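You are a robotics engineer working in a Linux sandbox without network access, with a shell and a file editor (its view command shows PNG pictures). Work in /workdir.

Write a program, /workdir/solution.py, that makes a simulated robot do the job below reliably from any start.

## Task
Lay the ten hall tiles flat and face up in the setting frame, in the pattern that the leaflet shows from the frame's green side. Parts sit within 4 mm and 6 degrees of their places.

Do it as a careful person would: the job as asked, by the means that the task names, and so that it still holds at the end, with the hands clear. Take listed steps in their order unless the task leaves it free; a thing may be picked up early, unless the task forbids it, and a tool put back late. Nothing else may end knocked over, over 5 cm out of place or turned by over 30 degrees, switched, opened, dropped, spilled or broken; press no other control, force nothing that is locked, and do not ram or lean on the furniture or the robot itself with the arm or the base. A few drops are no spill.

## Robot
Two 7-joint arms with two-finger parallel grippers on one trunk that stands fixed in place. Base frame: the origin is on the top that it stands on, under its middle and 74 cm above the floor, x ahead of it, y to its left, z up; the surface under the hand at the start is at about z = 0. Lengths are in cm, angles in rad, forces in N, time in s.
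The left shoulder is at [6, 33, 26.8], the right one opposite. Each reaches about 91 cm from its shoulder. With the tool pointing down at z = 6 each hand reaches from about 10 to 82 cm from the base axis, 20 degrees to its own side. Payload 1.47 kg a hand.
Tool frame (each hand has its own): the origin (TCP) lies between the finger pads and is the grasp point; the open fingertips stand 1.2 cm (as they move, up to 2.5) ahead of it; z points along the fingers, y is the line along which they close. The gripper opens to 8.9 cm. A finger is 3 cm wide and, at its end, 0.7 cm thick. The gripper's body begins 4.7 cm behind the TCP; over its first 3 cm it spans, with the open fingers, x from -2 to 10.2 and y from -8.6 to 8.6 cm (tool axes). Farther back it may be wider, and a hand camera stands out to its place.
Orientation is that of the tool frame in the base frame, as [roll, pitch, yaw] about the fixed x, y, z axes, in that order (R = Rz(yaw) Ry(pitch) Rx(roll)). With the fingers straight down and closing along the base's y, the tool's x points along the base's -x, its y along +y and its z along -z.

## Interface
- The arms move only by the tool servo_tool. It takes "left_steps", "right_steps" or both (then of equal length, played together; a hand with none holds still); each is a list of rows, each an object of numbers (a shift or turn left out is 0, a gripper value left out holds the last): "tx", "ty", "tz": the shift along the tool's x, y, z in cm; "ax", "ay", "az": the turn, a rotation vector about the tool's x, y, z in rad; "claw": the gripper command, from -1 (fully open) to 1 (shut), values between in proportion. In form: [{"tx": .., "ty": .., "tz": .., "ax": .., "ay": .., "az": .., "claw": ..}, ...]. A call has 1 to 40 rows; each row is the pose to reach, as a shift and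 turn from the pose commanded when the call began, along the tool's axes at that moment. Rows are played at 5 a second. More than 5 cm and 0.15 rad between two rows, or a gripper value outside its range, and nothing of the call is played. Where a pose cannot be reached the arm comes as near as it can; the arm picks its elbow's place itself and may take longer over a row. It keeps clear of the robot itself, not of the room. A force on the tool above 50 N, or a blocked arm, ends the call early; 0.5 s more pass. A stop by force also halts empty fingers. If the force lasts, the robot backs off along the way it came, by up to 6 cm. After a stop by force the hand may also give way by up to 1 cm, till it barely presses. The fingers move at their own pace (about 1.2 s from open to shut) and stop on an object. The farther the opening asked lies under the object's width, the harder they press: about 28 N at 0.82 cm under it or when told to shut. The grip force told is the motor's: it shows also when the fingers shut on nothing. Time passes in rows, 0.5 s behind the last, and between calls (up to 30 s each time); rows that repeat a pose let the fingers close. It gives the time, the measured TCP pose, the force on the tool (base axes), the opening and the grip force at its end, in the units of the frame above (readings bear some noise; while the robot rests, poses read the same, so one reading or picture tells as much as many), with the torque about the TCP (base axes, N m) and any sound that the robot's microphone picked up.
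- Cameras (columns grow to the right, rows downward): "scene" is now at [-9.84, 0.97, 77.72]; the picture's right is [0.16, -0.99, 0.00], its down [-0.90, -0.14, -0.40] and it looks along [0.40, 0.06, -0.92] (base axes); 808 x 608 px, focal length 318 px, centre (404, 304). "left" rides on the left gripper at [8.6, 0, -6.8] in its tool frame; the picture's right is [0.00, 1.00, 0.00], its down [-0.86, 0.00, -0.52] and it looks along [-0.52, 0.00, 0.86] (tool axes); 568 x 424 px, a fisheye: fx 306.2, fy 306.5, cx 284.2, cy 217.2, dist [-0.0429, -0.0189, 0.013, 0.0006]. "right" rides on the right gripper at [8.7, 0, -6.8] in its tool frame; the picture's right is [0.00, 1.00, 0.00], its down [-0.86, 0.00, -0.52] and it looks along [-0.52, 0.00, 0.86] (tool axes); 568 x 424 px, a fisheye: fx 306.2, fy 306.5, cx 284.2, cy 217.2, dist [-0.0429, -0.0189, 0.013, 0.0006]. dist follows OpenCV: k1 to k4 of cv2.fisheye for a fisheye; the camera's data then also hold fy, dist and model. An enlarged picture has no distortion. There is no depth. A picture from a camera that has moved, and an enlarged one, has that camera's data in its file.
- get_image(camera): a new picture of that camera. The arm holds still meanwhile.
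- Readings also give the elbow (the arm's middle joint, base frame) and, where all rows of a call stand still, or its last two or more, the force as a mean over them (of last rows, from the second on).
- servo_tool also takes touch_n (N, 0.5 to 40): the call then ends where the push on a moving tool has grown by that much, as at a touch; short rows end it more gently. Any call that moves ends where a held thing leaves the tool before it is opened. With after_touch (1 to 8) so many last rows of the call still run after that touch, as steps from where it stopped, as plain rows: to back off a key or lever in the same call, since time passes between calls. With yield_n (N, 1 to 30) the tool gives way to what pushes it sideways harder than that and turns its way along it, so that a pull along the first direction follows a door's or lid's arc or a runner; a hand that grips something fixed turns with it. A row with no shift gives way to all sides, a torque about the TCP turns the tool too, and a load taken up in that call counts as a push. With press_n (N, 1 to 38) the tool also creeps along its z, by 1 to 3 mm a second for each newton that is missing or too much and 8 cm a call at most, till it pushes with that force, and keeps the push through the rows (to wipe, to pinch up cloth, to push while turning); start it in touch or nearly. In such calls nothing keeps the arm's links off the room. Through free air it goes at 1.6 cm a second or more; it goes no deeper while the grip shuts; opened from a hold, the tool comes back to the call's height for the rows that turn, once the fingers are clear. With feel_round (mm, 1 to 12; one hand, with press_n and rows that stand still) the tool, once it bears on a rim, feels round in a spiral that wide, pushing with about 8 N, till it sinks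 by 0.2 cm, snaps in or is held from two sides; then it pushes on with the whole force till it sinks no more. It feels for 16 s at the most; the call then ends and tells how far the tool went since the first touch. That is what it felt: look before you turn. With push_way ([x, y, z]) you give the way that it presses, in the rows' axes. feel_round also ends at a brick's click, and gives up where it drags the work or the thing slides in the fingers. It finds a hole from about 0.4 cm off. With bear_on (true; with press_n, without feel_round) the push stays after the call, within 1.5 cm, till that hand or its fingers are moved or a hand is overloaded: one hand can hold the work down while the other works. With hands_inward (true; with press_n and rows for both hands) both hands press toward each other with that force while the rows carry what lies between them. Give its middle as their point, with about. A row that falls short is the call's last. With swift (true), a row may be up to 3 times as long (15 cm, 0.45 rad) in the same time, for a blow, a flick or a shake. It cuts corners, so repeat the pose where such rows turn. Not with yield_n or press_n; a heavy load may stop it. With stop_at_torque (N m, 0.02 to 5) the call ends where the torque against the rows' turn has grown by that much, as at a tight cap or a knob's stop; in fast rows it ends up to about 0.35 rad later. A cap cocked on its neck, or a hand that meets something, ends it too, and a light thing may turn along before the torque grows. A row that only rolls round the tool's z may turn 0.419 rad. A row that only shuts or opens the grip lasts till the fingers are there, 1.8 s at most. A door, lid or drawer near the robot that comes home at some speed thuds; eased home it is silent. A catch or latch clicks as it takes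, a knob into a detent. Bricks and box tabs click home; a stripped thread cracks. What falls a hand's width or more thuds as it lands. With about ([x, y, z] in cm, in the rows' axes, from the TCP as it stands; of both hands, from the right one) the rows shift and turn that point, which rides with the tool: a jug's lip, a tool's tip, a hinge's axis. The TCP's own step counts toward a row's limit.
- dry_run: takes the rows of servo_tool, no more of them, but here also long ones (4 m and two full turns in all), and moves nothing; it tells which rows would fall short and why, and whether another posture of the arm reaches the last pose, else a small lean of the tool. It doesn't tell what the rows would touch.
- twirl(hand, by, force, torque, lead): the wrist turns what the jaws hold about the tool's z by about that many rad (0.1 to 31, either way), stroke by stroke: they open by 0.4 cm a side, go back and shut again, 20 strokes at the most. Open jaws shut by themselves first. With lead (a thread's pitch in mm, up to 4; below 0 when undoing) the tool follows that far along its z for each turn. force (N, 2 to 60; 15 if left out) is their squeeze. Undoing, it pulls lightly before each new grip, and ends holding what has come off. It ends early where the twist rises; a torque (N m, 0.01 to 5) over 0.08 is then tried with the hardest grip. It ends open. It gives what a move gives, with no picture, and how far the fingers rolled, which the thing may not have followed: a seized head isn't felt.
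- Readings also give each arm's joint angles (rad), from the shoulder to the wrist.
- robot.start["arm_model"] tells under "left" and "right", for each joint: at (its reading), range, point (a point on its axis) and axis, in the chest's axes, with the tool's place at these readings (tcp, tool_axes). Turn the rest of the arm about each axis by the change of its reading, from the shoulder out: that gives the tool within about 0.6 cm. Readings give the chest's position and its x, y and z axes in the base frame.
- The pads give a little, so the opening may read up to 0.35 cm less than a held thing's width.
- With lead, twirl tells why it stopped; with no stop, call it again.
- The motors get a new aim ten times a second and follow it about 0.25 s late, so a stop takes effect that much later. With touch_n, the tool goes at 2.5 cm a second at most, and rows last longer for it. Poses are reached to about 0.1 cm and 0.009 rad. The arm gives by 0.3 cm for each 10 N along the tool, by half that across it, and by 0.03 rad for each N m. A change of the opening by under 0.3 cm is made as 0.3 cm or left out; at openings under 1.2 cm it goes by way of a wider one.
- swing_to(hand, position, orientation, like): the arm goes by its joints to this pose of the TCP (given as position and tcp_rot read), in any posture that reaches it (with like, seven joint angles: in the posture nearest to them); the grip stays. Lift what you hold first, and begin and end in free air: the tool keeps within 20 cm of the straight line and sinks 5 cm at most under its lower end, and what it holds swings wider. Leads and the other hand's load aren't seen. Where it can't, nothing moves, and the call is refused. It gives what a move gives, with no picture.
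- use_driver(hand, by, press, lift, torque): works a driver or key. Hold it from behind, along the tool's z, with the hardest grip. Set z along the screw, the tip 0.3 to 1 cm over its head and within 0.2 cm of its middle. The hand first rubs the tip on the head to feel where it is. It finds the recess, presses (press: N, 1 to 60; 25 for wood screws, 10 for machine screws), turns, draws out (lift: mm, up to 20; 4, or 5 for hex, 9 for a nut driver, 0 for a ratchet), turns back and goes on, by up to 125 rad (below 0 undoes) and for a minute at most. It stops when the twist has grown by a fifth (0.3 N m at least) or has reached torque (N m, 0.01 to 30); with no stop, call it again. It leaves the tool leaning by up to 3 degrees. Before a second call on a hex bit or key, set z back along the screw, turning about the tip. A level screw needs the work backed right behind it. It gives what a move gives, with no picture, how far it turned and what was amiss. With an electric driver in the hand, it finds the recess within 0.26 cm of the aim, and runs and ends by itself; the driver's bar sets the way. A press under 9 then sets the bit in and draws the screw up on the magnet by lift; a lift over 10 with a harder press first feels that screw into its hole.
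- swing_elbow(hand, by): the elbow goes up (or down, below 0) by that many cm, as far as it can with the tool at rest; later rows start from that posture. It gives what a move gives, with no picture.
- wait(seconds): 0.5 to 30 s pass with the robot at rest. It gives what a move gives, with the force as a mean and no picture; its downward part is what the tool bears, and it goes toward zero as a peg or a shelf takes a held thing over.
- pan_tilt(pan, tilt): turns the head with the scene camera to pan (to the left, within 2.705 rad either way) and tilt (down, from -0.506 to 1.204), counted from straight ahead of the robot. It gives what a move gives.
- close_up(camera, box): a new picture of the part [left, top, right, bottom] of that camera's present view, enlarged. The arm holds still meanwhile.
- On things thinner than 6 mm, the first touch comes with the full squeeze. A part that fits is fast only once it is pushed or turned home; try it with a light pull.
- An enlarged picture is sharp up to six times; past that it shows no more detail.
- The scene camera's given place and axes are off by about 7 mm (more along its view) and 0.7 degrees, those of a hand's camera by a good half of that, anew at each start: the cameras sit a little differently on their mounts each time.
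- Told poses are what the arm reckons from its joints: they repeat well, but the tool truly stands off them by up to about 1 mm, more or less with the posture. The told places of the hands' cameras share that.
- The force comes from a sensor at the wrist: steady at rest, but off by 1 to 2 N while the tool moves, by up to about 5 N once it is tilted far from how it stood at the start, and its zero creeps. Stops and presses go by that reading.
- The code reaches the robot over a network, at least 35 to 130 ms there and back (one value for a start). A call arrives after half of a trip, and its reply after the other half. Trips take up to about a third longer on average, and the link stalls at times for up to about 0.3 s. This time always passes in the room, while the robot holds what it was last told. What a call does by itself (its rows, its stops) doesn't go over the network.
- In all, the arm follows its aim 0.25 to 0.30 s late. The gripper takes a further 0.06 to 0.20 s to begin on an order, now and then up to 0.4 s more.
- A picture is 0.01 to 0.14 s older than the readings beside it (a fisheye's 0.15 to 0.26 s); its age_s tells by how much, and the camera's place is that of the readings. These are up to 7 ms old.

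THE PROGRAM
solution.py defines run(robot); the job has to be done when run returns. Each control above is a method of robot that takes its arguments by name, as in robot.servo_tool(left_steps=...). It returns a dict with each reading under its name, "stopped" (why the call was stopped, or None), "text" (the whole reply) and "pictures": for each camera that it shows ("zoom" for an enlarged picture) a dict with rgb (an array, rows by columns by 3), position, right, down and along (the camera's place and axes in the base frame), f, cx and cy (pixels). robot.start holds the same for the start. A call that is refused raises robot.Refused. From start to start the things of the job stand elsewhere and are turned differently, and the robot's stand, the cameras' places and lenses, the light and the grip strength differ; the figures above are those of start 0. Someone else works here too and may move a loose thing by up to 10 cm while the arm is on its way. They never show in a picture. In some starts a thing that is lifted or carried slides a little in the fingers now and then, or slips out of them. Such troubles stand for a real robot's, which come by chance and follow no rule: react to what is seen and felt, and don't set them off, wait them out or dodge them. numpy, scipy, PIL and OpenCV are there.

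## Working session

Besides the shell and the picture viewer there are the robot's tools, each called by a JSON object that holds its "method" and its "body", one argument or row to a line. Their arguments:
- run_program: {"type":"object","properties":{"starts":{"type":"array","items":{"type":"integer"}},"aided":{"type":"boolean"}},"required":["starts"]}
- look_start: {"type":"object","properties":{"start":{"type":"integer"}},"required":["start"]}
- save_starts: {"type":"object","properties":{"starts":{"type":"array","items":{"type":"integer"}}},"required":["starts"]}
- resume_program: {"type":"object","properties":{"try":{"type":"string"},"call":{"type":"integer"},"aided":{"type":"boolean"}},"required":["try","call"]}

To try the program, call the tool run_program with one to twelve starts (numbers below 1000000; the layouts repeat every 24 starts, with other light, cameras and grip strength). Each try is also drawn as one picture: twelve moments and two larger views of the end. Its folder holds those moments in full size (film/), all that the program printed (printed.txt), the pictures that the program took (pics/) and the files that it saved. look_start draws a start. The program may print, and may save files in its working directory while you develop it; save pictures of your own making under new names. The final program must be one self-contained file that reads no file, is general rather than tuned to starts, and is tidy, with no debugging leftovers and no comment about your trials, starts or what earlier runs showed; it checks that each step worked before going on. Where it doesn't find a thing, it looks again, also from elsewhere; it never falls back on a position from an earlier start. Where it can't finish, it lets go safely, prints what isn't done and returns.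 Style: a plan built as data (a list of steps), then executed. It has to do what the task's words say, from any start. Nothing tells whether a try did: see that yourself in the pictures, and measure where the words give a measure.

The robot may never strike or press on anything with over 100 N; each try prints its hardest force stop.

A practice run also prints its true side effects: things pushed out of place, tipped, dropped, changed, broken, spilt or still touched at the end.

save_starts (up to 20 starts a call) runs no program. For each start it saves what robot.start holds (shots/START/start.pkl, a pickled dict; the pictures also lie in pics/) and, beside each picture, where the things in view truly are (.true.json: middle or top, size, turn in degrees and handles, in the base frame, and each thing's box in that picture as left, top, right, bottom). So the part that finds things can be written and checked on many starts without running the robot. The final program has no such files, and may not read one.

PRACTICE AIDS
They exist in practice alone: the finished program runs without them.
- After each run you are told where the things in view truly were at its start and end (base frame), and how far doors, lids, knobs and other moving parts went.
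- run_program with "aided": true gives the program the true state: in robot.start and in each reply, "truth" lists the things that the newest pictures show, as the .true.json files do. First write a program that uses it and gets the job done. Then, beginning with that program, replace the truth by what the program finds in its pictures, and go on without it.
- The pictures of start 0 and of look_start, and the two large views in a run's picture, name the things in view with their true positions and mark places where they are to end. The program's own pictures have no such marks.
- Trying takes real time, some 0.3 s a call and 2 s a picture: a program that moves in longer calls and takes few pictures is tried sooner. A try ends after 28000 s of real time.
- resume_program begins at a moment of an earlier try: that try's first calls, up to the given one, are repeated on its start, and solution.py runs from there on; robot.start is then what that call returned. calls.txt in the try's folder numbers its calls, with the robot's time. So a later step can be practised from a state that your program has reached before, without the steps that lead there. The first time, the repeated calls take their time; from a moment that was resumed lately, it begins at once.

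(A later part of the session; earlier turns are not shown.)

```bash
cd /workdir/dev; sed -n 1,480p parts/4_job.py
```

```text
# ---------------------------------------------------------------------------- holding tiles
GRIP_DEPTH = 0.65  # how far the fingertips reach down a tile's sides
CARRY_Z = 6.6      # height of a carried tile's face
LIFT = CARRY_Z - THICK
PITCHES = (0.0, 0.3, 0.55)
FLIP = 1.2, 0.0, 1.0  # pitch, place and depth of the low hold in which a face-down tile is turned over
MOST_LEAN = 0.85      # how far the tool may lean, any way, with its tips near the table
Hold = namedtuple("Hold", "arm turn pitch along depth up", defaults=[0.0, 0.0, GRIP_DEPTH, FACE])
Step = namedtuple("Step", "action arguments", defaults=[()])


def grasp(kind, hold):
    """The tool's pose in the axes of the tile that it holds. Pitched, it dips one corner of the fingertips."""
    corner = np.interp(hold.pitch, PITCHES, (1.5, 0.75, 0.25))
    return (top_of(kind, hold.up) @ shift(turn=(0, 0, hold.turn))
            @ shift(hold.along - corner, 0, -hold.depth - 0.3 * hold.pitch) @ DOWN
            @ shift(turn=(0, hold.pitch, 0)) @ shift(1.5, 0, -tip_ahead(width_of(kind, hold.up))))


def turns_of(tile):
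    return np.arange(0, 4, 2 if OUTLINE[tile.kind] is MITRED or EDGE_WAY[tile.up] else 1) * np.pi / 2


def same_hold(kind, one, other):
    return one.arm is other.arm and one.pitch == other.pitch and (one.turn == other.turn or OUTLINE[kind] is SQUARE)


def setting_down(kind, held):
    """How a held tile is put on the table at the origin: the tile as it will lie, and its pose as it is let go.

    Where the hand cannot lay it flat, it is let go leaning on one edge, so that it tips onto its back;
    where the hand cannot even turn it that far, it is laid face down."""
    fingers, flat = held[2, :3], shift(z=THICK)
    slope = max(0.0, np.arccos(np.clip(-fingers[2], -1, 1)) - MOST_LEAN)
    if slope > 1.25:
        pose = flat @ np.linalg.inv(top_of(kind, BACK))
        return Tile(kind, pose, up=BACK), pose
    way = max(np.vstack([np.eye(3)[:2], -np.eye(3)[:2]]), key=fingers.dot)
    pivot = way * (OUTLINE[kind] @ way[:2]).max()
    return Tile(kind, flat), shift(*pivot, turn=slope * np.cross((0, 0, 1), way)) @ shift(*-pivot) @ flat


def off_top(tile, tool, by):
    """A tool pose drawn back, square to the tile's uppermost side."""
    return shift(*by * (tile.pose @ top_of(tile.kind, tile.up))[:3, 2]) @ tool


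def fingertips(tool, opening, thick=0.7):
    """The corners of the two fingertips' ends."""
    return [carry(tool, raised(box(1.5, thick / 2, 0, side * (opening + thick) / 2), tip_ahead(opening)))
            for side in (1, -1)]


def lowest_tip(tool):
    """The middle of the lowest part of the shut fingertips."""
    tips = np.vstack(fingertips(tool, 0.0))
    return np.r_[tips[tips[:, 2] < tips[:, 2].min() + 0.1, :2].mean(0), tips[:, 2].min()]


def pressing_poses():
    """Tool poses that put the shut fingertips, or an edge of them, on the origin; and the cost of each."""
    poses = [(pose_at((0, 0, yaw)) @ DOWN @ shift(z=-tip_ahead(0)), 3 * abs(np.sin(yaw))) for yaw in EIGHT_WAYS]
    for lean, way, (x, y) in itertools.product((0.3, 0.6, 0.8), np.arange(16) * np.pi / 8, ((1, 0), (0, 1), (0, -1))):
        upright = pose_at((0, 0, way)) @ DOWN @ shift(turn=(-lean * y, lean * x, 0))
        poses.append((upright @ shift(1.5 * x, 0.7 * y, -tip_ahead(0)), 20 * lean))
    return map(np.array, zip(*poses))


def path_through(*corners):
    """Offsets, a short step apart, that lead from where the tool is through these corners."""
    legs = itertools.pairwise(np.array([(0, 0), *corners], float))
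    return np.vstack([np.linspace(a, b, int(np.linalg.norm(b - a) / 0.3) + 2)[1:] for a, b in legs])


def name_of(slot):
    return f"{slot[1]} slot of the {slot[0]} bay"


EIGHT_WAYS = np.arange(8) * np.pi / 4
PRESSES, PRESS_COSTS = pressing_poses()
FRAME_SOLIDS = np.array([raised(box(*BOARD), BED_Z), raised(box(0.2, BAY), RAIL_Z)]
                        + [raised(box(RAILS[0], 0.9, 0, side * (RAILS[1] - 0.9)), RAIL_Z) for side in (1, -1)]
                        + [raised(box(0.9, RAILS[1], side * (RAILS[0] - 0.9)), RAIL_Z) for side in (1, -1)])


# ---------------------------------------------------------------------------- what is known
SURE = 0.68  # a tile's match that leaves no doubt


class Work:
    """Where the things are thought to be, and what follows from that."""

    def __init__(self):
        self.room = Room()
        self.pattern = None
        self.laid = {}     # slot: the tile's spot in the frame's axes
        self.tiles = []    # tiles that lie flat on the table
        self.strays = []   # tiles that lie tilted, on edge, or on the frame but in no slot
        self.missing = []  # (kind, point): tiles that were lost near a point
        self.phantoms = []  # faint matches that a close look has disproved
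        self.frame_lost = self.in_doubt = False
        self.views = []
        self.bases = []

    def on_frame(self, spot, z=LAID_Z):
        return pose_at(self.room.frame) @ pose_at(spot, z)

    def in_frame(self, pose):
        return spot_of(np.linalg.inv(pose_at(self.room.frame)) @ pose)

    def laid_tiles(self, but=None):
        return [Tile(self.pattern[slot], self.on_frame(spot)) for slot, spot in self.laid.items() if slot != but]

    def off_slot(self, tile, slot):
        """A tile's shift (frame axes) and turn from its place in a slot."""
        off = self.in_frame(tile.pose) - SLOTS[slot]
        repeats = 4 if OUTLINE[tile.kind] is SQUARE else 1
        return off[:2], wrap(repeats * off[2]) / repeats

    def slot_under(self, tile, most_turn):
        """The empty slot of its kind that a tile lies nearly in, or None."""
        for slot in SLOTS:
            off, turn = self.off_slot(tile, slot)
            if (slot not in self.laid and self.pattern[slot] == tile.kind and tile.up == FACE
                    and np.linalg.norm(off) < 1.5 and abs(turn) < most_turn):
                return slot
        return None

    def solids(self, but=None):
        """The corners of the tiles and of the frame's parts."""
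        tiles = [corners_of(tile) for tile in self.tiles + self.strays + self.laid_tiles() if tile is not but]
        return tiles + [spread(self.room.frame, solid)[0] for solid in FRAME_SOLIDS]

    def obstacles(self, tile, above=0.0):
        """The outlines of the things, other than this tile, that stand higher than `above`."""
        solids = self.solids(tile) + [leaflet_corners(self.room.leaflet)]
        return [shadow(solid) for solid in solids if solid[:, 2].max() > above]

    def open_table(self, points, margin=0.0):
        """Whether ground points lie on the table and clear of all that stands on it, tiles apart."""
        room = self.room
        free = within(room.table, points, -4 - margin)
        for spot, half in ((room.frame, BOARD), (room.leaflet, (SHEET_WIDTH / 2, SHEET_FOOT))):
            local = carry(np.linalg.inv(pose_at(spot)), raised(points, 0))[..., :2]
            free &= np.linalg.norm(np.maximum(np.abs(local) - half, 0), axis=-1) > margin
        rounds = [(base, BASE_RADIUS) for base in self.bases] + [((0, 0), POST_RADIUS), (room.tub, TUB_RADIUS + 4)]
        for middle, radius in rounds:
            if middle is not None:
                free &= np.linalg.norm(points - middle, axis=-1) > radius + margin
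        return free

    def free_spots(self, tile, near):
        """Bare places on the table with room for a tile and the fingers, the nearest first."""
        spots = lattice(np.arange(0.0, 75, 3), np.arange(-90.0, 91, 3))
        spots = spots[self.open_table(spots, 6.5)]
        for outline in self.obstacles(tile):
            spots = spots[gap(box(0.1, 0.1), outline, spots) > 6.5]
        ring = spots[:, None] + 5 * heading(EIGHT_WAYS)
        spots = spots[wood_at(self.views, raised(ring, 0)).mean(1) > 0.6]
        return spots[np.argsort(np.linalg.norm(spots - near, axis=1))]

    def forget(self, tile):
        self.tiles, self.strays = ([old for old in group if old is not tile] for group in (self.tiles, self.strays))

    def lose(self, tile):
        self.forget(tile)
        self.missing.append((tile.kind, tile.pose[:2, 3]))

    def note(self, view, fresh=True, near=None):
        """Brings the list of tiles up to date from a view, or from the part of it that is near a point."""
        def wanted(points):
            return self.open_table(points) & (near is None or np.linalg.norm(points - near, axis=-1) < 17)

        hide_leaflet([view], self.room.leaflet)
        if fresh:
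            self.tiles = [tile for tile in self.tiles if not is_gone(view, tile)]
        found = [tile for tile in find_tiles(view, wanted) if self.open_table(tile.pose[:2, 3])
                 and (tile.score > SURE or not any(distance(tile, phantom) < 2.5 for phantom in self.phantoms))]
        for tile in found:
            twins = [old for old in self.tiles if old not in found and old.kind == tile.kind
                     and (overlap(old, tile) or distance(old, tile) < 3)]
            if all(tile.score - tile.blur + 0.1 * fresh > old.score - old.blur for old in twins):
                self.tiles = [old for old in self.tiles if old not in twins] + [tile]
        return found

    def sight(self, view, tile):
        """The tile as a view from close by shows it now."""
        for seen in self.note(view, near=tile.pose[:2, 3]):
            if seen.kind == tile.kind and distance(seen, tile) < 2.5:
                self.tiles = [old for old in self.tiles if old is not tile and old is not seen
                              and not (old.kind == seen.kind and overlap(old, seen))] + [seen]
                return seen
        self.forget(tile)
        if tile.score <= SURE:
            self.phantoms.append(tile)
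        elif not is_gone(view, tile):
            self.lose(tile)
        raise Setback(f"the {tile.kind} tile is not where it was")

    def all_found(self, kind):
        """Whether every tile of a kind is laid or known for sure."""
        known = [tile.kind for tile in self.tiles + self.strays + self.laid_tiles() if tile.score > SURE]
        return known.count(kind) >= list(self.pattern.values()).count(kind)

    def suspects(self, kind):
        """Points of the table, away from the known tiles, where the wide views show a tile's glaze or bare clay."""
        known = np.array([tile.pose[:2, 3] for tile in self.tiles + self.strays if tile.score > SURE] + [(0, 0)])
        points, wood = self.views[0].from_above("wood", THICK, 0.4)
        blobs = [cv2.GaussianBlur(view.from_above(colour, THICK, 0.4)[1], (0, 0), 2.5) * weight
                 for view in self.views for colour, weight in ((kind, 1.0), ("clay", 1.5))]
        apart = np.linalg.norm(points[..., None, :] - known, axis=-1).min(-1)
        likely = self.open_table(points, 0.5) & (points[..., 0] > 0) & (apart > 6.5) & (cv2.blur(wood, (35, 35)) > 0.3)
        return peaks(points, np.max(blobs, 0) * likely, 0.35, 10)[:4]

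    def follow_frame(self, *views):
        """Measures the frame anew; tells how far it is from where it was."""
        before = self.room.frame
        fits = [fit_frame(view, before) for view in views]
        if all(spot is None for spot in fits):
            hide_leaflet(views, self.room.leaflet)
            rough, score = max(map(find_frame, views), key=lambda pair: pair[1])
            fits = [fit_frame(view, rough) for view in views] if score > 0.35 else []
        changes = [np.r_[spot[:2] - before[:2], wrap(spot[2] - before[2])] for spot in fits if spot is not None]
        if not changes:
            self.frame_lost = True
            raise Setback("the frame is not where it was")
        change = np.median(changes, 0)
        self.room.frame = before + change
        moved = np.linalg.norm(change[:2]) + 10 * abs(change[2])
        self.in_doubt |= bool(self.laid) and moved > 1.5
        return moved

    def packing_way(self, slot):
        """The direction (frame axes) that leads away from the slots of the bay that are still to be filled."""
        later = [SLOTS[other][:2] - (BAYS[slot[0]], 0) for other in SLOTS
                 if other[0] == slot[0] and other != slot and other not in self.laid]
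        away = -np.sum(later + [np.zeros(2)], 0)
        return away / max(np.linalg.norm(away), 1e-6)

    def seating(self, slot):
        """Offsets from a slot: clear of the laid tiles, clear of the rails too, and where most room is left."""
        outline = spread(SLOTS[slot], OUTLINE[self.pattern[slot]])[0]
        offsets = lattice(*[np.arange(-0.9, 0.91, 0.02)] * 2)
        to_rails = (BAY - np.abs(outline - (BAYS[slot[0]], 0) + offsets[:, None])).min((1, 2))
        to_tiles = np.min([gap(outline, spread(spot, OUTLINE[self.pattern[other]])[0], offsets)
                           for other, spot in self.laid.items()] + [np.ones(len(offsets))], 0)
        length, play = np.linalg.norm(offsets, axis=1), np.minimum(to_rails, to_tiles + 0.1)
        inside = np.argmax(np.minimum(play, 0.35) - 0.05 * length)
        entry = np.argmax(np.minimum(to_tiles, 0.5) - 0.05 * np.linalg.norm(offsets - offsets[inside], axis=1))
        rail_gap = 0.2 if (slot[0], "middle") in self.laid else 0.03
        packed = np.minimum(to_tiles - 0.03, 0) + np.minimum(to_rails - rail_gap, 0) + np.minimum(0.15 - length, 0)
        way = self.packing_way(slot)
        rest = np.argmax(10 * packed + offsets @ way - 0.3 * length) if way.any() else inside
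        return offsets[entry], offsets[inside], offsets[rest]


def is_gone(view, tile):
    face = carry(tile.pose, raised(rim(0.6 * OUTLINE[tile.kind], 0.5, 0.1)[0], 0))
    return view.pixel_size(tile.pose[:3, 3]) < 0.3 and view.match("wood", face).mean() > 0.7


# ---------------------------------------------------------------------------- choosing the steps
class Planner:
    """Turns what is known into the next few steps."""

    def __init__(self, work, arms):
        self.work, self.arms = work, arms
        self.refused = []         # (arm, pose) that did not work out
        self.settled = Counter()  # slot: how often its tile has been rubbed in
        self.dead_ends = 0
        self.random = np.random.default_rng(0)

    def allowed(self, arm, pose):
        return not any(other is arm and np.linalg.norm((pose - bad)[:3, 3]) < 1.5
                       and np.abs((pose - bad)[:3, :3]).max() < 0.15 for other, bad in self.refused)

    @staticmethod
    def effort(arm, tools):
        """For each tool pose, a cost that grows near the limits of room, reach and wrist."""
        room, own = np.min([arm.margins(poses) for poses in (tools, lifted(tools, LIFT))], 0)
        roll = np.abs([arm.posture_of(tool)[3] for tool in tools])
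        cost = 8 * np.maximum(0, 5 - room) + 8 * np.maximum(0, 3 - own) + 2 * roll + 40 * np.maximum(0, roll - 2.5)
        return np.where((room > 1) & (own > 0), cost, np.inf)

    @staticmethod
    def swap_cost(arm):
        return 20 * (not arm.other.is_parked) + 15 * (not arm.calibrated)

    def brushes(self, tile, tool):
        """Whether the hand, where it leans far over, comes near other tiles or the frame."""
        return tool[2, 2] > -0.8 and any(gap(box(radius, radius, x, y), outline)[0] < 1.0
                                         for (x, y, z), radius in zip(carry(tool, HAND[:, :3]), HAND[:, 3])
                                         for outline in self.work.obstacles(tile, z - radius - 2.5))

    def holds(self, tile, pitch, along=0.0, depth=GRIP_DEPTH):
        """The holds on a tile that an arm can reach, each with its cost."""
        found = []
        for arm in self.arms:
            holds = [Hold(arm, turn, pitch, along, depth, tile.up) for turn in turns_of(tile)]
            tools = np.array([tile.pose @ grasp(tile.kind, hold) for hold in holds])
            found += [(hold, cost) for hold, tool, cost in zip(holds, tools, self.effort(arm, tools))
                      if cost < np.inf and self.allowed(arm, tool)
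                      and not (pitch > PITCHES[-1] and self.brushes(tile, tool))]
        return found

    def finger_play(self, tile, hold):
        """How far each finger can stand off the tile as it comes down beside it; 0 where there is no room."""
        tool = tile.pose @ grasp(tile.kind, hold)
        for play in (1.2, 0.8, 0.5, 0.3):
            tips = fingertips(tool, width_of(tile.kind, hold.up) + 2 * play)
            if all(tip[:, 2].min() > 0.1 and gap(shadow(tip), outline)[0] > 0.3 * play + 0.1
                   for tip in tips for outline in self.work.obstacles(tile, tip[:, 2].min() - 0.05)):
                return play
        return 0.0

    def pickings(self, tiles, *manner):
        """The ways to pick up these tiles, as (cost, tile, hold), the cheapest first."""
        found = []
        for tile in tiles:
            for hold, cost in self.holds(tile, *manner):
                if play := self.finger_play(tile, hold):
                    cost += self.swap_cost(hold.arm) + 0.3 * np.linalg.norm(tile.pose[:2, 3] - self.work.room.frame[:2])
                    found.append((cost + 30 * (1.2 - play) + 150 * max(0, 0.75 - tile.score), tile, hold))
        return sorted(found, key=lambda option: option[0])

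    def put_spot(self, tile, arm, held, near, seats=()):
        """Where a held tile can be put down, so that it can then be taken in one of the holds `seats`; or None."""
        lying, release = setting_down(tile.kind, held)
        if lying.up == BACK:
            seats = [Hold(other, turn, *FLIP, BACK) for other in self.arms for turn in turns_of(lying)]
        spots = np.array([(*spot, yaw) for spot in self.work.free_spots(tile, near)[:240] for yaw in EIGHT_WAYS])
        for part in np.array_split(spots, len(spots) // 120 + 1) if len(spots) else ():
            places = np.array([pose_at(spot) for spot in part])
            tools, flat = places @ release @ np.linalg.inv(held), places @ lying.pose
            after = [self.effort(seat.arm, flat @ grasp(tile.kind, seat)) for seat in seats] or [0]
            costs = self.effort(arm, tools) + np.min(after, 0) + 0.3 * np.linalg.norm(part[:, :2] - part[0, :2], axis=1)
            for best in np.argsort(costs)[:np.sum(costs < 18)]:
                if (self.allowed(arm, tools[best]) and not self.brushes(tile, tools[best])
                        and (lying.up == FACE or self.holds(Tile(tile.kind, flat[best], up=BACK), *FLIP))):
                    return part[best]
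        return None

    def press_way(self, options):
        """The best of some (cost, tile, path) for drawing a tile along by its face, as (arm, tile, press, path)."""
        ways = []
        for (cost, tile, path), arm in itertools.product(options, self.arms):
            top = tile.pose @ top_of(tile.kind, tile.up)
            presses = pose_at(spot_of(top), top[2, 3]) @ PRESSES
            costs = np.maximum(self.effort(arm, presses), self.effort(arm, shift(*path[-1]) @ presses))
            costs += cost + PRESS_COSTS + self.swap_cost(arm) / 3
            ways += [(costs[i], (arm, tile, presses[i], path)) for i in np.flatnonzero(costs < np.inf)]
        return next((way for _, way in sorted(ways, key=lambda way: way[0]) if self.allowed(way[0], way[2])), None)

    def drags(self, tile):
        """Free ways over the table to where the tile can be picked up, as (cost, tile, path)."""
        outline, obstacles = footprint(tile), self.work.obstacles(tile)
        for length, angle in itertools.product((4, 7, 10, 14, 19), np.arange(16) * np.pi / 8):
            path = path_through(length * heading(angle))
            corners = self.work.open_table(outline + path[:, None], 0.6)
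            if (any(gap(outline, other, path).min() < min(0.8, gap(outline, other)[0] - 0.01)
                    or gap(outline, other, path[-1:])[0] < 1.5 for other in obstacles)
                    or np.any(corners < corners[0]) or not self.work.open_table(tile.pose[:2, 3] + path[-1], 3)):
                continue
            if any(cost < 12 for _, cost in self.holds(Tile(tile.kind, shift(*path[-1]) @ tile.pose), 0.0)):
                yield length + 100 * (1 - tile.score), tile, path

    def shoves(self, tile):
        """Short ways that may free a stray tile's sides for the fingers, as (cost, tile, path)."""
        moves = np.vstack([length * heading(np.arange(16) * np.pi / 8) for length in (1.5, 3.0)])
        outline, heights = footprint(tile), corners_of(tile)[:, 2]
        room = [gap(outline, other, moves) for other in self.work.obstacles(tile, heights.max() - 1.2)]
        bumps = [gap(outline, other, moves) - min(0, gap(outline, other)[0])
                 for other in self.work.obstacles(tile, heights.min() + 0.4)]
        merit = np.minimum(np.min(room, 0), 1.5) + 2 * np.minimum(np.min(bumps, 0), 0)
        merit += self.random.normal(0, 0.3, len(moves))
        return [(-10 * merit[i], tile, path_through(moves[i])) for i in np.argsort(-merit)[:3]]

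    def settling_steps(self, tile, most_turn):
        """Rubs a tile that lies nearly in its slot down into it: there, round and against its neighbours."""
        slot = self.work.slot_under(tile, most_turn)
        if slot is None or self.settled[slot] >= 2:
            return []
        there = -self.work.off_slot(tile, slot)[0]
        rounds = [there + radius * heading(angle) for radius in (0.3, 0.55) for angle in EIGHT_WAYS]
        path = path_through(there, *rounds, there, there + 0.7 * self.work.packing_way(slot))
        way = self.press_way([(0, tile, spread(self.work.room.frame * (0, 0, 1), path)[0])])
        if way is None:
            return []
        self.settled[slot] += 1
        return [Step("settle", (slot, *way)), Step("check_laid", (slot, way[0]))]

    def lifting_steps(self, tile):
        """Takes a stray tile up in any hold that has room, and puts it on the table."""
        manners = [(pitch, along, depth) for pitch in PITCHES[:2] for depth in (GRIP_DEPTH, 0.4)
                   for along in (0, 1.2, -1.2, 2.4, -2.4)]
        for manner in [FLIP] * (tile.up == BACK) + manners:
            for _, _, hold in self.pickings([tile], *manner):
                held = np.linalg.inv(grasp(tile.kind, hold))
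                if (spot := self.put_spot(tile, hold.arm, held, tile.pose[:2, 3])) is not None:
                    return [Step("take_stray", (tile, hold)), Step("put_down", (hold.arm, spot))]
        return []

    def stray_steps(self, tile):
        if steps := self.settling_steps(tile, 0.13) or self.lifting_steps(tile) or self.settling_steps(tile, 0.3):
            return steps
        if way := self.press_way(self.shoves(tile)):
            return [Step("shove", way)]
        return self.start_afresh(tile.kind, f"a fallen {tile.kind} tile is out of reach")

    def start_afresh(self, kind, trouble):
        """With no way left, everything is looked at anew, a few times."""
        self.dead_ends += 1
        if self.dead_ends > 4:
            raise Stuck(trouble)
        self.refused, self.work.strays = [], [tile for tile in self.work.strays if tile.kind != kind]
        return [Step("hunt", (kind,))]

    def mending_steps(self):
        """What has to be put right before the laying can go on."""
        work = self.work
        if work.frame_lost:
            return [Step("survey")]
        for arm in self.arms:
            if arm.load is not None:
                return [Step("put_aside", (arm,))]
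        if work.missing:
            return [Step("find_lost", work.missing[-1])]
        if work.strays:
            return self.stray_steps(max(work.strays, key=lambda tile: tile.pose[2, 3]))
        return [Step("inspect")] if work.in_doubt else []

    def laying_steps(self, slot):
        """What brings a tile into the slot, or else nearer to where it can be taken for it."""
        kind = self.work.pattern[slot]
        tiles = [tile for tile in self.work.tiles if tile.kind == kind]
        if not tiles:
            return [Step("hunt", (kind,))]
        seated = Tile(kind, self.work.on_frame(SLOTS[slot]))
        seats = next(filter(None, (self.holds(seated, pitch) for pitch in PITCHES)), [])
        direct = [(cost + seat_cost, tile, hold, seat) for pitch in {seat.pitch for seat, _ in seats}
                  for cost, tile, hold in self.pickings(tiles, pitch)
                  for seat, seat_cost in seats if same_hold(kind, hold, seat)]
        if direct:
            _, tile, hold, seat = min(direct, key=lambda option: option[0])
            return [Step("try_reach", (slot, seat)), Step("take", (tile, hold)), Step("set_in", (slot, seat)),
                    Step("check_laid", (slot, seat.arm))]
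        for pitch in PITCHES if seats else ():
            for _, tile, hold in self.pickings(tiles, pitch):
                between = (tile.pose[:2, 3] + seated.pose[:2, 3]) / 2
                held = np.linalg.inv(grasp(kind, hold))
                if (spot := self.put_spot(tile, hold.arm, held, between, [seat for seat, _ in seats])) is not None:
                    return [Step("take", (tile, hold)), Step("put_down", (hold.arm, spot))]
            if pitch == 0 and (way := self.press_way([drag for tile in tiles
                                                      for drag in itertools.islice(self.drags(tile), 10)])):
                return [Step("drag", way)]
        return self.start_afresh(kind, f"no {kind} tile can be brought to the {name_of(slot)}")


# ---------------------------------------------------------------------------- the steps
class Job:
    def __init__(self, robot):
        self.robot, self.readings, self.work = robot, dict(robot.start), Work()
        self.room = self.work.room
        self.arms = [Arm(robot, self.readings, name, self.room) for name in ("left", "right")]
        self.arms[0].other, self.arms[1].other = self.arms[::-1]
        self.work.bases = [arm.base for arm in self.arms]
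        self.planner = Planner(self.work, self.arms)
        self.scene_mount, self.scene_tint = np.zeros(6), None
        self.head_turns = itertools.cycle([(0.0, 1.1), (0.45, 1.0), (-0.45, 1.0), (0.0, 0.85)])

    def perform(self, step):
        return getattr(self, step.action)(*step.arguments)

    def lay(self, slot):
        """Takes the next steps towards filling this slot and those before it; tells whether none are left."""
        order = list(SLOTS)
        due = [other for other in order[:order.index(slot) + 1] if other not in self.work.laid]
        steps = self.planner.mending_steps() or due and self.planner.laying_steps(due[0])
        for step in steps:
            self.perform(step)
```

```bash
cd /workdir/dev; sed -n 481,944p parts/4_job.py
```

```text
        return not steps

    # ------------------------------------------------------------------------ moving
    def way_to(self, arm, pose, then):
        """Rows to a pose; an empty hand that has no way there tries again from its parked posture."""
        rows = arm.route(pose, then)
        if rows is None and arm.load is None and not arm.is_parked:
            self.park(arm)
            rows = arm.route(pose, then)
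        if rows is None:
            self.planner.refused += [(arm, pose) for pose in (pose, *then)]
            raise Setback(f"the {arm.name} arm has no way there")
        return rows

    def travel(self, arm, pose, then=(), opening=None):
        arm.go(self.way_to(arm, pose, then), opening)

    @staticmethod
    def park(arm):
        if not arm.is_parked:
            rows = arm.route(arm.poses_of(arm.parked)[0])
            if rows is None or not arm.follow(rows):
                arm.follow(arm.line(lifted(arm.aim, max(0.0, 36 - arm.aim[2, 3]))))
        if arm.aim[2, 3] > 30 and (not arm.is_parked or abs(arm.joints[2]) > 1):
            arm.swing_home()
        if not arm.is_parked:
            raise Setback(f"the {arm.name} arm does not get out of the way")

    def park_both(self):
        for arm in self.arms:
            self.park(arm)

    def call_up(self, arm):
        """Gets the other arm out of this one's way, and this one's camera ready."""
        self.park(arm.other)
        if not arm.calibrated:
            self.calibrate(arm)

    def leave_start(self):
        """Both hands go up and back, out of the way of everything, and the head turns to the table."""
        for arm in self.arms:
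            start = arm.posture
            raised_up = np.array([start[0], 32, 45, start[3], 0, 0])
            if not arm.follow(arm.sweep([start, raised_up, arm.parked])):
                self.park(arm)
        self.turn_head()

    def turn_head(self):
        """Turns the head to the table; each further time, to another part of it."""
        pan, tilt = next(self.head_turns)
        self.readings.update(self.robot.pan_tilt(pan=pan, tilt=tilt))

    def get_clear(self):
        """After a setback: notes a tile that slipped, and lifts the fingers off the work."""
        for arm in self.arms:
            if arm.has_lost_load:
                self.work.missing.append((arm.load.kind, arm.tool[:2, 3]))
                arm.load = None
            elif arm.load is None and arm.aim[2, 3] < 7:
                arm.grip(min(arm.opening + 0.6, FULL_OPENING))
            height = 8.5 if arm.load is not None else 11.0
            if arm.aim[2, 3] < height - 0.5:
                arm.follow(arm.line(lifted(arm.aim, height - arm.aim[2, 3])))

    def give_up(self):
        """Sets down what is held, and takes the hands away as far as they will go."""
        for arm in self.arms:
            if arm.load is not None:
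                arm.feel(lifted(arm.aim, -corners_of(Tile(arm.load.kind, arm.aim @ arm.load.held))[:, 2].min()))
                self.let_go(arm)
        self.get_clear()
        for arm in self.arms:
            with contextlib.suppress(Setback, self.robot.Refused):
                self.park(arm)

    # ------------------------------------------------------------------------ looking
    def scene(self, points=None):
        """The head camera's view, or a close-up of these points."""
        view = View(self.robot.get_image(camera="scene")["pictures"]["scene"], self.scene_tint, self.scene_mount)
        self.scene_tint = view.tint
        if points is None:
            return view
        pixels = np.clip(view.pixels(points), 0, np.array(view.seen.shape[::-1]) - 1)
        part = [int(value) for value in (*pixels.min(0), *pixels.max(0))]
        return View(self.robot.close_up(camera="scene", box=part)["pictures"]["zoom"], view.tint, self.scene_mount)

    def survey(self):
        """From the parked arms and the head: finds the leaflet, the table, the tub, the frame and the tiles."""
        room, work = self.room, self.work
        for arm in self.arms:
            if arm.load is not None:
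                self.put_aside(arm)
        self.park_both()
        work.views = views = [self.scene(), *(arm.look() for arm in self.arms)]
        leaflet = next((spot for spot in map(find_leaflet, views) if spot is not None), None)
        if leaflet is None:
            self.turn_head()
            raise Setback("the leaflet is not in sight")
        hide_leaflet(views, leaflet)
        room.leaflet, room.table = leaflet, find_table(views, leaflet)
        room.tub = next((spot for spot in (find_tub(view, room.table) for view in views) if spot is not None), None)
        frame, score = max(map(find_frame, views), key=lambda pair: pair[1])
        if score < 0.55:
            self.turn_head()
            raise Setback("the frame is not in sight")
        room.frame, work.frame_lost, work.tiles = frame, False, []
        for view in views:
            work.note(view, fresh=False)

    def read_leaflet(self):
        around = spread(self.room.leaflet, on_sheet(box(9, 6.5, *PANEL_MIDDLE)))[0]
        self.work.pattern = read_pattern(self.scene(around), self.room.leaflet)
        if self.work.pattern is None:
            self.turn_head()
            self.survey()
            raise Setback("the leaflet's pattern is unclear")

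    def look_from(self, arm, point, roll, height, opening):
        """A view of a ground point from as nearly above it as the hand can get at this roll; or None."""
        out = point - arm.base
        wanted = out - 2.5 * heading(np.arctan2(out[1], out[0]) + roll)
        spots = wanted + lattice(*[np.arange(-12.0, 13, 3)] * 2)
        spots = spots[np.argsort(np.linalg.norm(spots - wanted, axis=1))]
        poses = arm.poses_of([(np.arctan2(y, x), np.hypot(x, y), height, roll, 0, 0) for x, y in spots])
        room, own = arm.margins(poses)
        for pose in poses[(room > 4) & (own > 1.5)][:3]:
            if (rows := arm.route(pose)) is not None and arm.follow(rows, opening):
                return arm.look()
        return None

    def nearest_arm(self, point):
        return min(self.arms, key=lambda arm: max(0, abs(np.linalg.norm(point - arm.base) - 42) - 15)
                   + 0.01 * np.linalg.norm(point - arm.base) + Planner.swap_cost(arm) / 8)

    def look_round(self, point):
        """Views of a ground point from three sides."""
        arm = self.nearest_arm(point)
        self.call_up(arm)
        rolls = np.copysign(2.0, arm.posture[3]) * np.array([1, 0, -1])
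        views = [view for roll in rolls if (view := self.look_from(arm, point, roll, 13, FULL_OPENING)) is not None]
        if len(views) < 2:
            raise Setback(f"the {arm.name} hand cannot get a look at the place")
        hide_leaflet(views, self.room.leaflet)
        return views

    def calibrate(self, arm):
        """Finds how the hand's camera sits, from views of the frame with the hand turned all round."""
        self.park(arm.other)
        shots = ((-5, 0, 15), (5, -2.3, 11), (-5, -0.8, 11), (5, 0.8, 13), (-5, 2.3, 11))
        views = [self.look_from(arm, self.work.on_frame((x, 0, 0))[:2, 3], roll, z, 3.0) for x, roll, z in shots]
        views = [view for view in views if view is not None]
        if len(views) >= 3:
            mount, frame, share = fit_mount(views, self.room.frame, (2, 2, 0.1))
            repeated = np.all(np.abs(mount - arm.doubted_mount) < 0.3 * MOUNT_LEEWAY)
            if share > (0.35 if repeated else 0.7):
                arm.mount, arm.calibrated, self.room.frame = mount, True, frame
                return
            arm.doubted_mount = mount
        self.survey()
        raise Setback(f"the {arm.name} hand's views of the frame disagree")

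    def align_cameras(self):
        """Calibrates the hand nearest to the frame, then the head camera by the frame as that hand saw it."""
        self.calibrate(self.nearest_arm(self.room.frame[:2]))
        self.park_both()
        mount, _, share = fit_mount([self.scene()], self.room.frame, (0.05, 0.05, 0.003))
        if share > 0.5 and np.all(np.abs(mount) < 4 * MOUNT_LEEWAY):
            self.scene_mount = mount
        self.survey()

    def hunt(self, kind):
        """Looks for tiles: from the parked arms, round each arm's base, at anything odd, and on the frame."""
        work = self.work
        self.survey()
        for arm, bearing in itertools.product(self.arms, (0.4, -1.1, 1.2, -0.4)):
            if not work.all_found(kind):
                self.park(arm.other)
                view = self.look_from(arm, arm.base + 28 * heading(bearing * arm.side), 0, 28, FULL_OPENING)
                if view is not None:
                    work.note(view)
                    work.views.append(view)
        for point in work.suspects(kind) + [work.on_frame((middle, 0, 0))[:2, 3] for middle in BAYS.values()]:
            if not work.all_found(kind):
                with contextlib.suppress(Setback):
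                    self.find_near(kind, point, 0.6)
        if not any(tile.kind == kind for tile in work.tiles + work.strays):
            self.planner.start_afresh(kind, f"no {kind} tile is to be found")

    def find_near(self, kind, point, least):
        """Looks for a tile that may lie in any way near a point, and notes how it lies if it matches well enough."""
        work = self.work
        for _ in range(2):
            views = self.look_round(point)
            if np.linalg.norm(point - self.room.frame[:2]) < 12:
                work.follow_frame(*views)
            known = work.laid_tiles() + work.tiles + work.strays
            tile = find_stray(views, kind, known, point, Relief(work.solids(), point))
            if tile.score < 0.35:
                return
            point, before = tile.pose[:2, 3], point
            if np.linalg.norm(point - before) < 4.5:
                break
        if tile.score < least:
            return
        top = tile.pose @ top_of(kind, tile.up)
        on_table = abs(top[2, 3] - height_of(kind, tile.up)) < 0.35 and top[2, 2] > 0.98
        if on_table:
            tile.pose = pose_at(spot_of(top), height_of(kind, tile.up)) @ np.linalg.inv(top_of(kind, tile.up))
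        if on_table and tile.up == FACE:
            work.tiles.append(Tile(kind, tile.pose, tile.score, 0.2))
        else:
            work.strays.append(tile)
            work.in_doubt |= bool(work.laid) and not work.open_table(point)

    def find_lost(self, kind, point):
        self.work.missing.pop()
        self.find_near(kind, point, 0.45)

    def inspect(self):
        """Looks the laid tiles over; one that is not in its place no longer counts as laid."""
        work, amiss = self.work, {}
        for bay, middle in BAYS.items():
            slots = [slot for slot in work.laid if slot[0] == bay]
            if slots:
                views = self.look_round(work.on_frame((middle, 0, 0))[:2, 3])
                work.follow_frame(*views)
            for slot in slots:
                expected = Tile(work.pattern[slot], work.on_frame(work.laid[slot]))
                tile = refit_laid(views, expected, work.laid_tiles(slot))
                off, turn = work.off_slot(tile, slot)
                if tile.score < 0.3 or np.linalg.norm(off) > 0.5 or abs(turn) > 0.1:
                    amiss[slot] = tile
        for slot, tile in amiss.items():
            print(f"The tile of the {name_of(slot)} is not in its place.")
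            del work.laid[slot]
            work.lose(tile)
        work.in_doubt = bool(amiss)

    # ------------------------------------------------------------------------ handling tiles
    def try_reach(self, slot, seat):
        self.call_up(seat.arm)
        tool = self.work.on_frame(SLOTS[slot]) @ grasp(self.work.pattern[slot], seat)
        self.way_to(seat.arm, lifted(tool, CARRY_Z - LAID_Z), [tool])

    def close_on(self, tile, hold, play):
        """Brings the fingers down beside a tile and shuts them on it."""
        arm, width = hold.arm, width_of(tile.kind, hold.up)
        tool = tile.pose @ grasp(tile.kind, hold)
        over = off_top(tile, tool, hold.depth + 1.15)
        if not (arm.follow(arm.line(over), width + 2 * play) and arm.feel(tool, step=0.25)):
            if not self.readings["stopped"]:
                self.planner.refused.append((arm, tool))
                raise Setback(f"the {arm.name} arm falls short of the {tile.kind} tile")
            if arm.tool[2, 3] > tool[2, 3] + 0.35:
                self.work.lose(tile)
                raise Setback(f"the fingers met something beside the {tile.kind} tile")
        arm.grip(width - 1.0)
        if abs(arm.opening - width) > 0.3:
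            self.work.lose(tile)
            raise Setback(f"the grip on the {tile.kind} tile failed")
        self.work.forget(tile)
        return Load(tile, np.linalg.inv(arm.tool) @ shift(*(arm.tool - tool)[:2, 3]) @ tile.pose, width)

    @staticmethod
    def lift(arm, load):
        arm.load = load
        bottom = corners_of(Tile(load.kind, arm.aim @ load.held))[:, 2].min()
        arm.move(lifted(arm.aim, LIFT + 3 * (load.up == BACK) - bottom))

    def take(self, tile, hold):
        arm, kind = hold.arm, tile.kind
        self.call_up(arm)
        tool = tile.pose @ grasp(kind, hold)
        self.travel(arm, lifted(tool, LIFT), [tool], WIDTH[kind] + 2.4)
        seen = self.work.sight(arm.look(), tile)
        turned = wrap(spot_of(seen.pose)[2] - spot_of(tile.pose)[2])
        if OUTLINE[kind] is SQUARE:
            quarters = whole_quarters(turned)
            seen.pose, turned = seen.pose @ shift(turn=(0, 0, -quarters)), turned - quarters
        play = self.planner.finger_play(seen, hold)
        if abs(turned) > 0.3 or not play or not arm.suits([seen.pose @ grasp(kind, hold)])[0]:
            raise Setback(f"the {kind} tile lies otherwise than it seemed")
        load = self.close_on(seen, hold, play)
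        if not load.learn(arm.look(), arm.tool):
            self.work.lose(seen)
            raise Setback(f"the {kind} tile does not sit in the fingers as it should")
        self.lift(arm, load)

    def take_stray(self, tile, hold):
        arm, play = hold.arm, self.planner.finger_play(tile, hold)
        self.call_up(arm)
        tool = tile.pose @ grasp(tile.kind, hold)
        self.travel(arm, off_top(tile, tool, LIFT), [tool], width_of(tile.kind, hold.up) + 2 * play)
        self.lift(arm, self.close_on(tile, hold, play))

    @staticmethod
    def let_go(arm):
        arm.grip(arm.load.width + 0.7)
        arm.load = None

    def put_down(self, arm, spot):
        """Sets the held tile down on the table."""
        load = arm.load
        lying, release = setting_down(load.kind, load.held)
        tool = pose_at(spot) @ release @ np.linalg.inv(load.held)
        self.travel(arm, lifted(tool, LIFT + 3 * (load.up != lying.up)), [tool])
        arm.move(lifted(tool, 2.6))
        arm.feel(lifted(tool, -0.2), step=0.25)
        arm.check_load()
        if arm.tool[2, 3] > tool[2, 3] + 1.1:
            self.planner.refused.append((arm, tool))
            raise Setback(f"something lies where the {load.kind} tile was to be put")
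        self.let_go(arm)
        tile = Tile(load.kind, pose_at(spot) @ lying.pose, 0.8, 0.3, lying.up)
        if load.up == FACE:
            self.work.tiles.append(tile)
        else:
            self.work.lose(tile)
        arm.move(arm.aim @ shift(z=-2.5), step=0.7)
        arm.move(lifted(arm.aim, 3.0))

    def put_aside(self, arm):
        load = arm.load
        spot = self.planner.put_spot(load, arm, load.held, load.origin)
        if spot is None:
            raise Stuck(f"there is no place to put the {load.kind} tile down")
        self.put_down(arm, spot)

    def press_along(self, arm, tile, press, path):
        """From above a tile: puts the shut fingertips on it and draws it along; tells how far they went."""
        arm.move(lifted(press, 1.8), 0.0)
        arm.grip(0.0)
        idle = arm.force[2]
        if arm.feel(lifted(press, -0.6), step=0.2) or arm.tool[2, 3] > press[2, 3] + 1.2:
            self.work.lose(tile)
            raise Setback(f"the fingertips did not find the {tile.kind} tile's face")
        self.work.forget(tile)
        start = arm.tool[:2, 3]
        arm.rub(path, idle)
        went = arm.tool[:2, 3] - start
        arm.follow(arm.line(lifted(arm.aim, 4.0)))
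        return went

    def hover_over(self, arm, press, path, opening):
        self.call_up(arm)
        self.travel(arm, lifted(press, 4.5), [press, shift(*path[-1]) @ press], opening)

    def drag(self, arm, tile, press, path):
        self.hover_over(arm, press, path, 4.0)
        view = arm.look()
        if view.sample(view.seen, corners_of(tile)).mean() > 0.7 or is_gone(view, tile):
            seen = self.work.sight(view, tile)
            press, tile = shift(*(seen.pose - tile.pose)[:2, 3]) @ press, seen
        went = self.press_along(arm, tile, press, path)
        self.work.tiles.append(Tile(tile.kind, shift(*went) @ tile.pose, tile.score, 0.3))

    def shove(self, arm, tile, press, path):
        self.hover_over(arm, press, path, 0.0)
        self.work.lose(Tile(tile.kind, shift(*self.press_along(arm, tile, press, path)) @ tile.pose))

    def settle(self, slot, arm, tile, press, path):
        self.hover_over(arm, press, path, 0.0)
        self.press_along(arm, tile, press, path)
        self.work.laid[slot] = SLOTS[slot] + (*0.15 * self.work.packing_way(slot), 0)

    def seat_tool(self, arm, slot, turn, offset, bottom):
        """The tool's pose over a slot: the tile's underside at `bottom`, or as near as the fingertips allow."""
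        pose = self.work.on_frame(SLOTS[slot] + (*offset, turn), bottom + THICK)
        tool = pose @ np.linalg.inv(arm.load.held)
        tips = fingertips(tool, arm.load.width, 1.3)
        beside = any(gap(shadow(tip), footprint(tile))[0] < 0.1 for tip in tips for tile in self.work.laid_tiles())
        return lifted(tool, max(0.0, (LAID_Z if beside else RAIL_Z) + 0.13 - np.vstack(tips)[:, 2].min()))

    def enter(self, arm, slot, turn, offset):
        """Lowers the held tile between the laid ones, to just over the rails; tells whether it got there."""
        for _ in range(3):
            hover = self.seat_tool(arm, slot, turn, offset, LIFT)
            if np.abs(hover - arm.aim)[:2].max() > 0.3:
                self.travel(arm, hover, [lifted(hover, BED_Z - LIFT)])
            view = arm.look()
            arm.check_load()
            arm.load.track(view, arm.tool)
            view.hide(corners_of(Tile(arm.load.kind, arm.tool @ arm.load.held)))
            if self.work.follow_frame(view) < 0.7:
                break
        else:
            raise Setback("the frame does not keep still")
        arm.move(self.seat_tool(arm, slot, turn, offset, LAID_Z + 1.0))
        tool = self.seat_tool(arm, slot, turn, offset, RAIL_Z + 0.25)
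        if arm.feel(tool, 3.0, 0.15) or arm.tool[2, 3] < tool[2, 3] + 0.3:
            return True
        arm.check_load()
        arm.move(lifted(arm.aim, hover[2, 3] - arm.aim[2, 3]))
        return False

    def set_in(self, slot, seat):
        """Lowers the held tile in with room all round, eases it against its neighbours and lets go."""
        arm, work = seat.arm, self.work
        turn = whole_quarters(spot_of(grasp(arm.load.kind, seat) @ arm.load.held)[2])
        entry, inside, rest = work.seating(slot)
        if not any(self.enter(arm, slot, turn, entry + aside * heading(SLOTS[slot][2])) for aside in (0, 0, 0.3, -0.3)):
            work.in_doubt = True
            raise Setback(f"the tile does not go into the {name_of(slot)}")
        for offset, bottom in ((inside, RAIL_Z + 0.25), (inside, BED_Z + 0.08), (rest, BED_Z + 0.08)):
            goal = self.seat_tool(arm, slot, turn, offset, bottom)
            if np.abs(goal - arm.aim).max() > 0.1:
                arm.feel(goal, 3.0, 0.12)
                arm.check_load()
        for _ in range(3):
            error = (goal - arm.tool)[:3, 3] * (1, 1, 0)
            if np.abs(error).max() < 0.06 or not arm.feel(shift(*np.clip(0.7 * error, -0.1, 0.1)) @ arm.aim, 3.0):
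                break
        arm.check_load()
        work.laid[slot] = work.in_frame(arm.tool @ arm.load.held) - (0, 0, turn)
        self.planner.settled[slot] = 0
        self.let_go(arm)
        arm.follow(arm.line(lifted(arm.aim, 2.0)))

    def check_laid(self, slot, arm):
        """Pats the tile with the shut fingertips: it lies flat if they meet it at the right height."""
        work = self.work
        tile = Tile(work.pattern[slot], work.on_frame(work.laid[slot]))
        touch = shift(*tile.pose[:3, 3] - lowest_tip(arm.aim)) @ arm.aim
        arm.follow([lifted(touch, 2.0)] * 2, 0.0)
        arm.grip(0.0)
        touched = not arm.feel(lifted(touch, -0.4), step=0.15)
        height = lowest_tip(arm.tool)[2] + 0.03 * arm.force[2]
        if not touched or abs(height - LAID_Z) > 0.3:
            del work.laid[slot]
            work.lose(tile)
            raise Setback(f"the tile does not lie flat in the {name_of(slot)}")
        arm.move(lifted(touch, 2.6))


# ---------------------------------------------------------------------------- the plan
TRIES = 30
FIT_ERRORS = ValueError, cv2.error  # raised where a picture shows too little to fit anything to
PLAN = [Step("leave_start"), Step("survey"), Step("read_leaflet"), Step("align_cameras"),
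        *(Step("lay", (slot,)) for slot in SLOTS),
        Step("inspect"), Step("lay", (list(SLOTS)[-1],)), Step("park_both")]


def carry_out(job, step):
    """Repeats a step of the plan until it is done."""
    for _ in range(TRIES):
        try:
            if job.perform(step) is not False:
                return
        except (Setback, job.robot.Refused, *FIT_ERRORS) as setback:
            print("Trying again:", setback)
            job.get_clear()
    raise Stuck(f"the step '{step.action}' keeps failing")


def run(robot):
    job = Job(robot)
    try:
        for step in PLAN:
            carry_out(job, step)
        print("All ten tiles are laid.")
    except Stuck as reason:
        print(f"Stopped: {reason}.")
        job.give_up()
        print("Not laid:", ", ".join(name_of(slot) for slot in SLOTS if slot not in job.work.laid) or "none")
```

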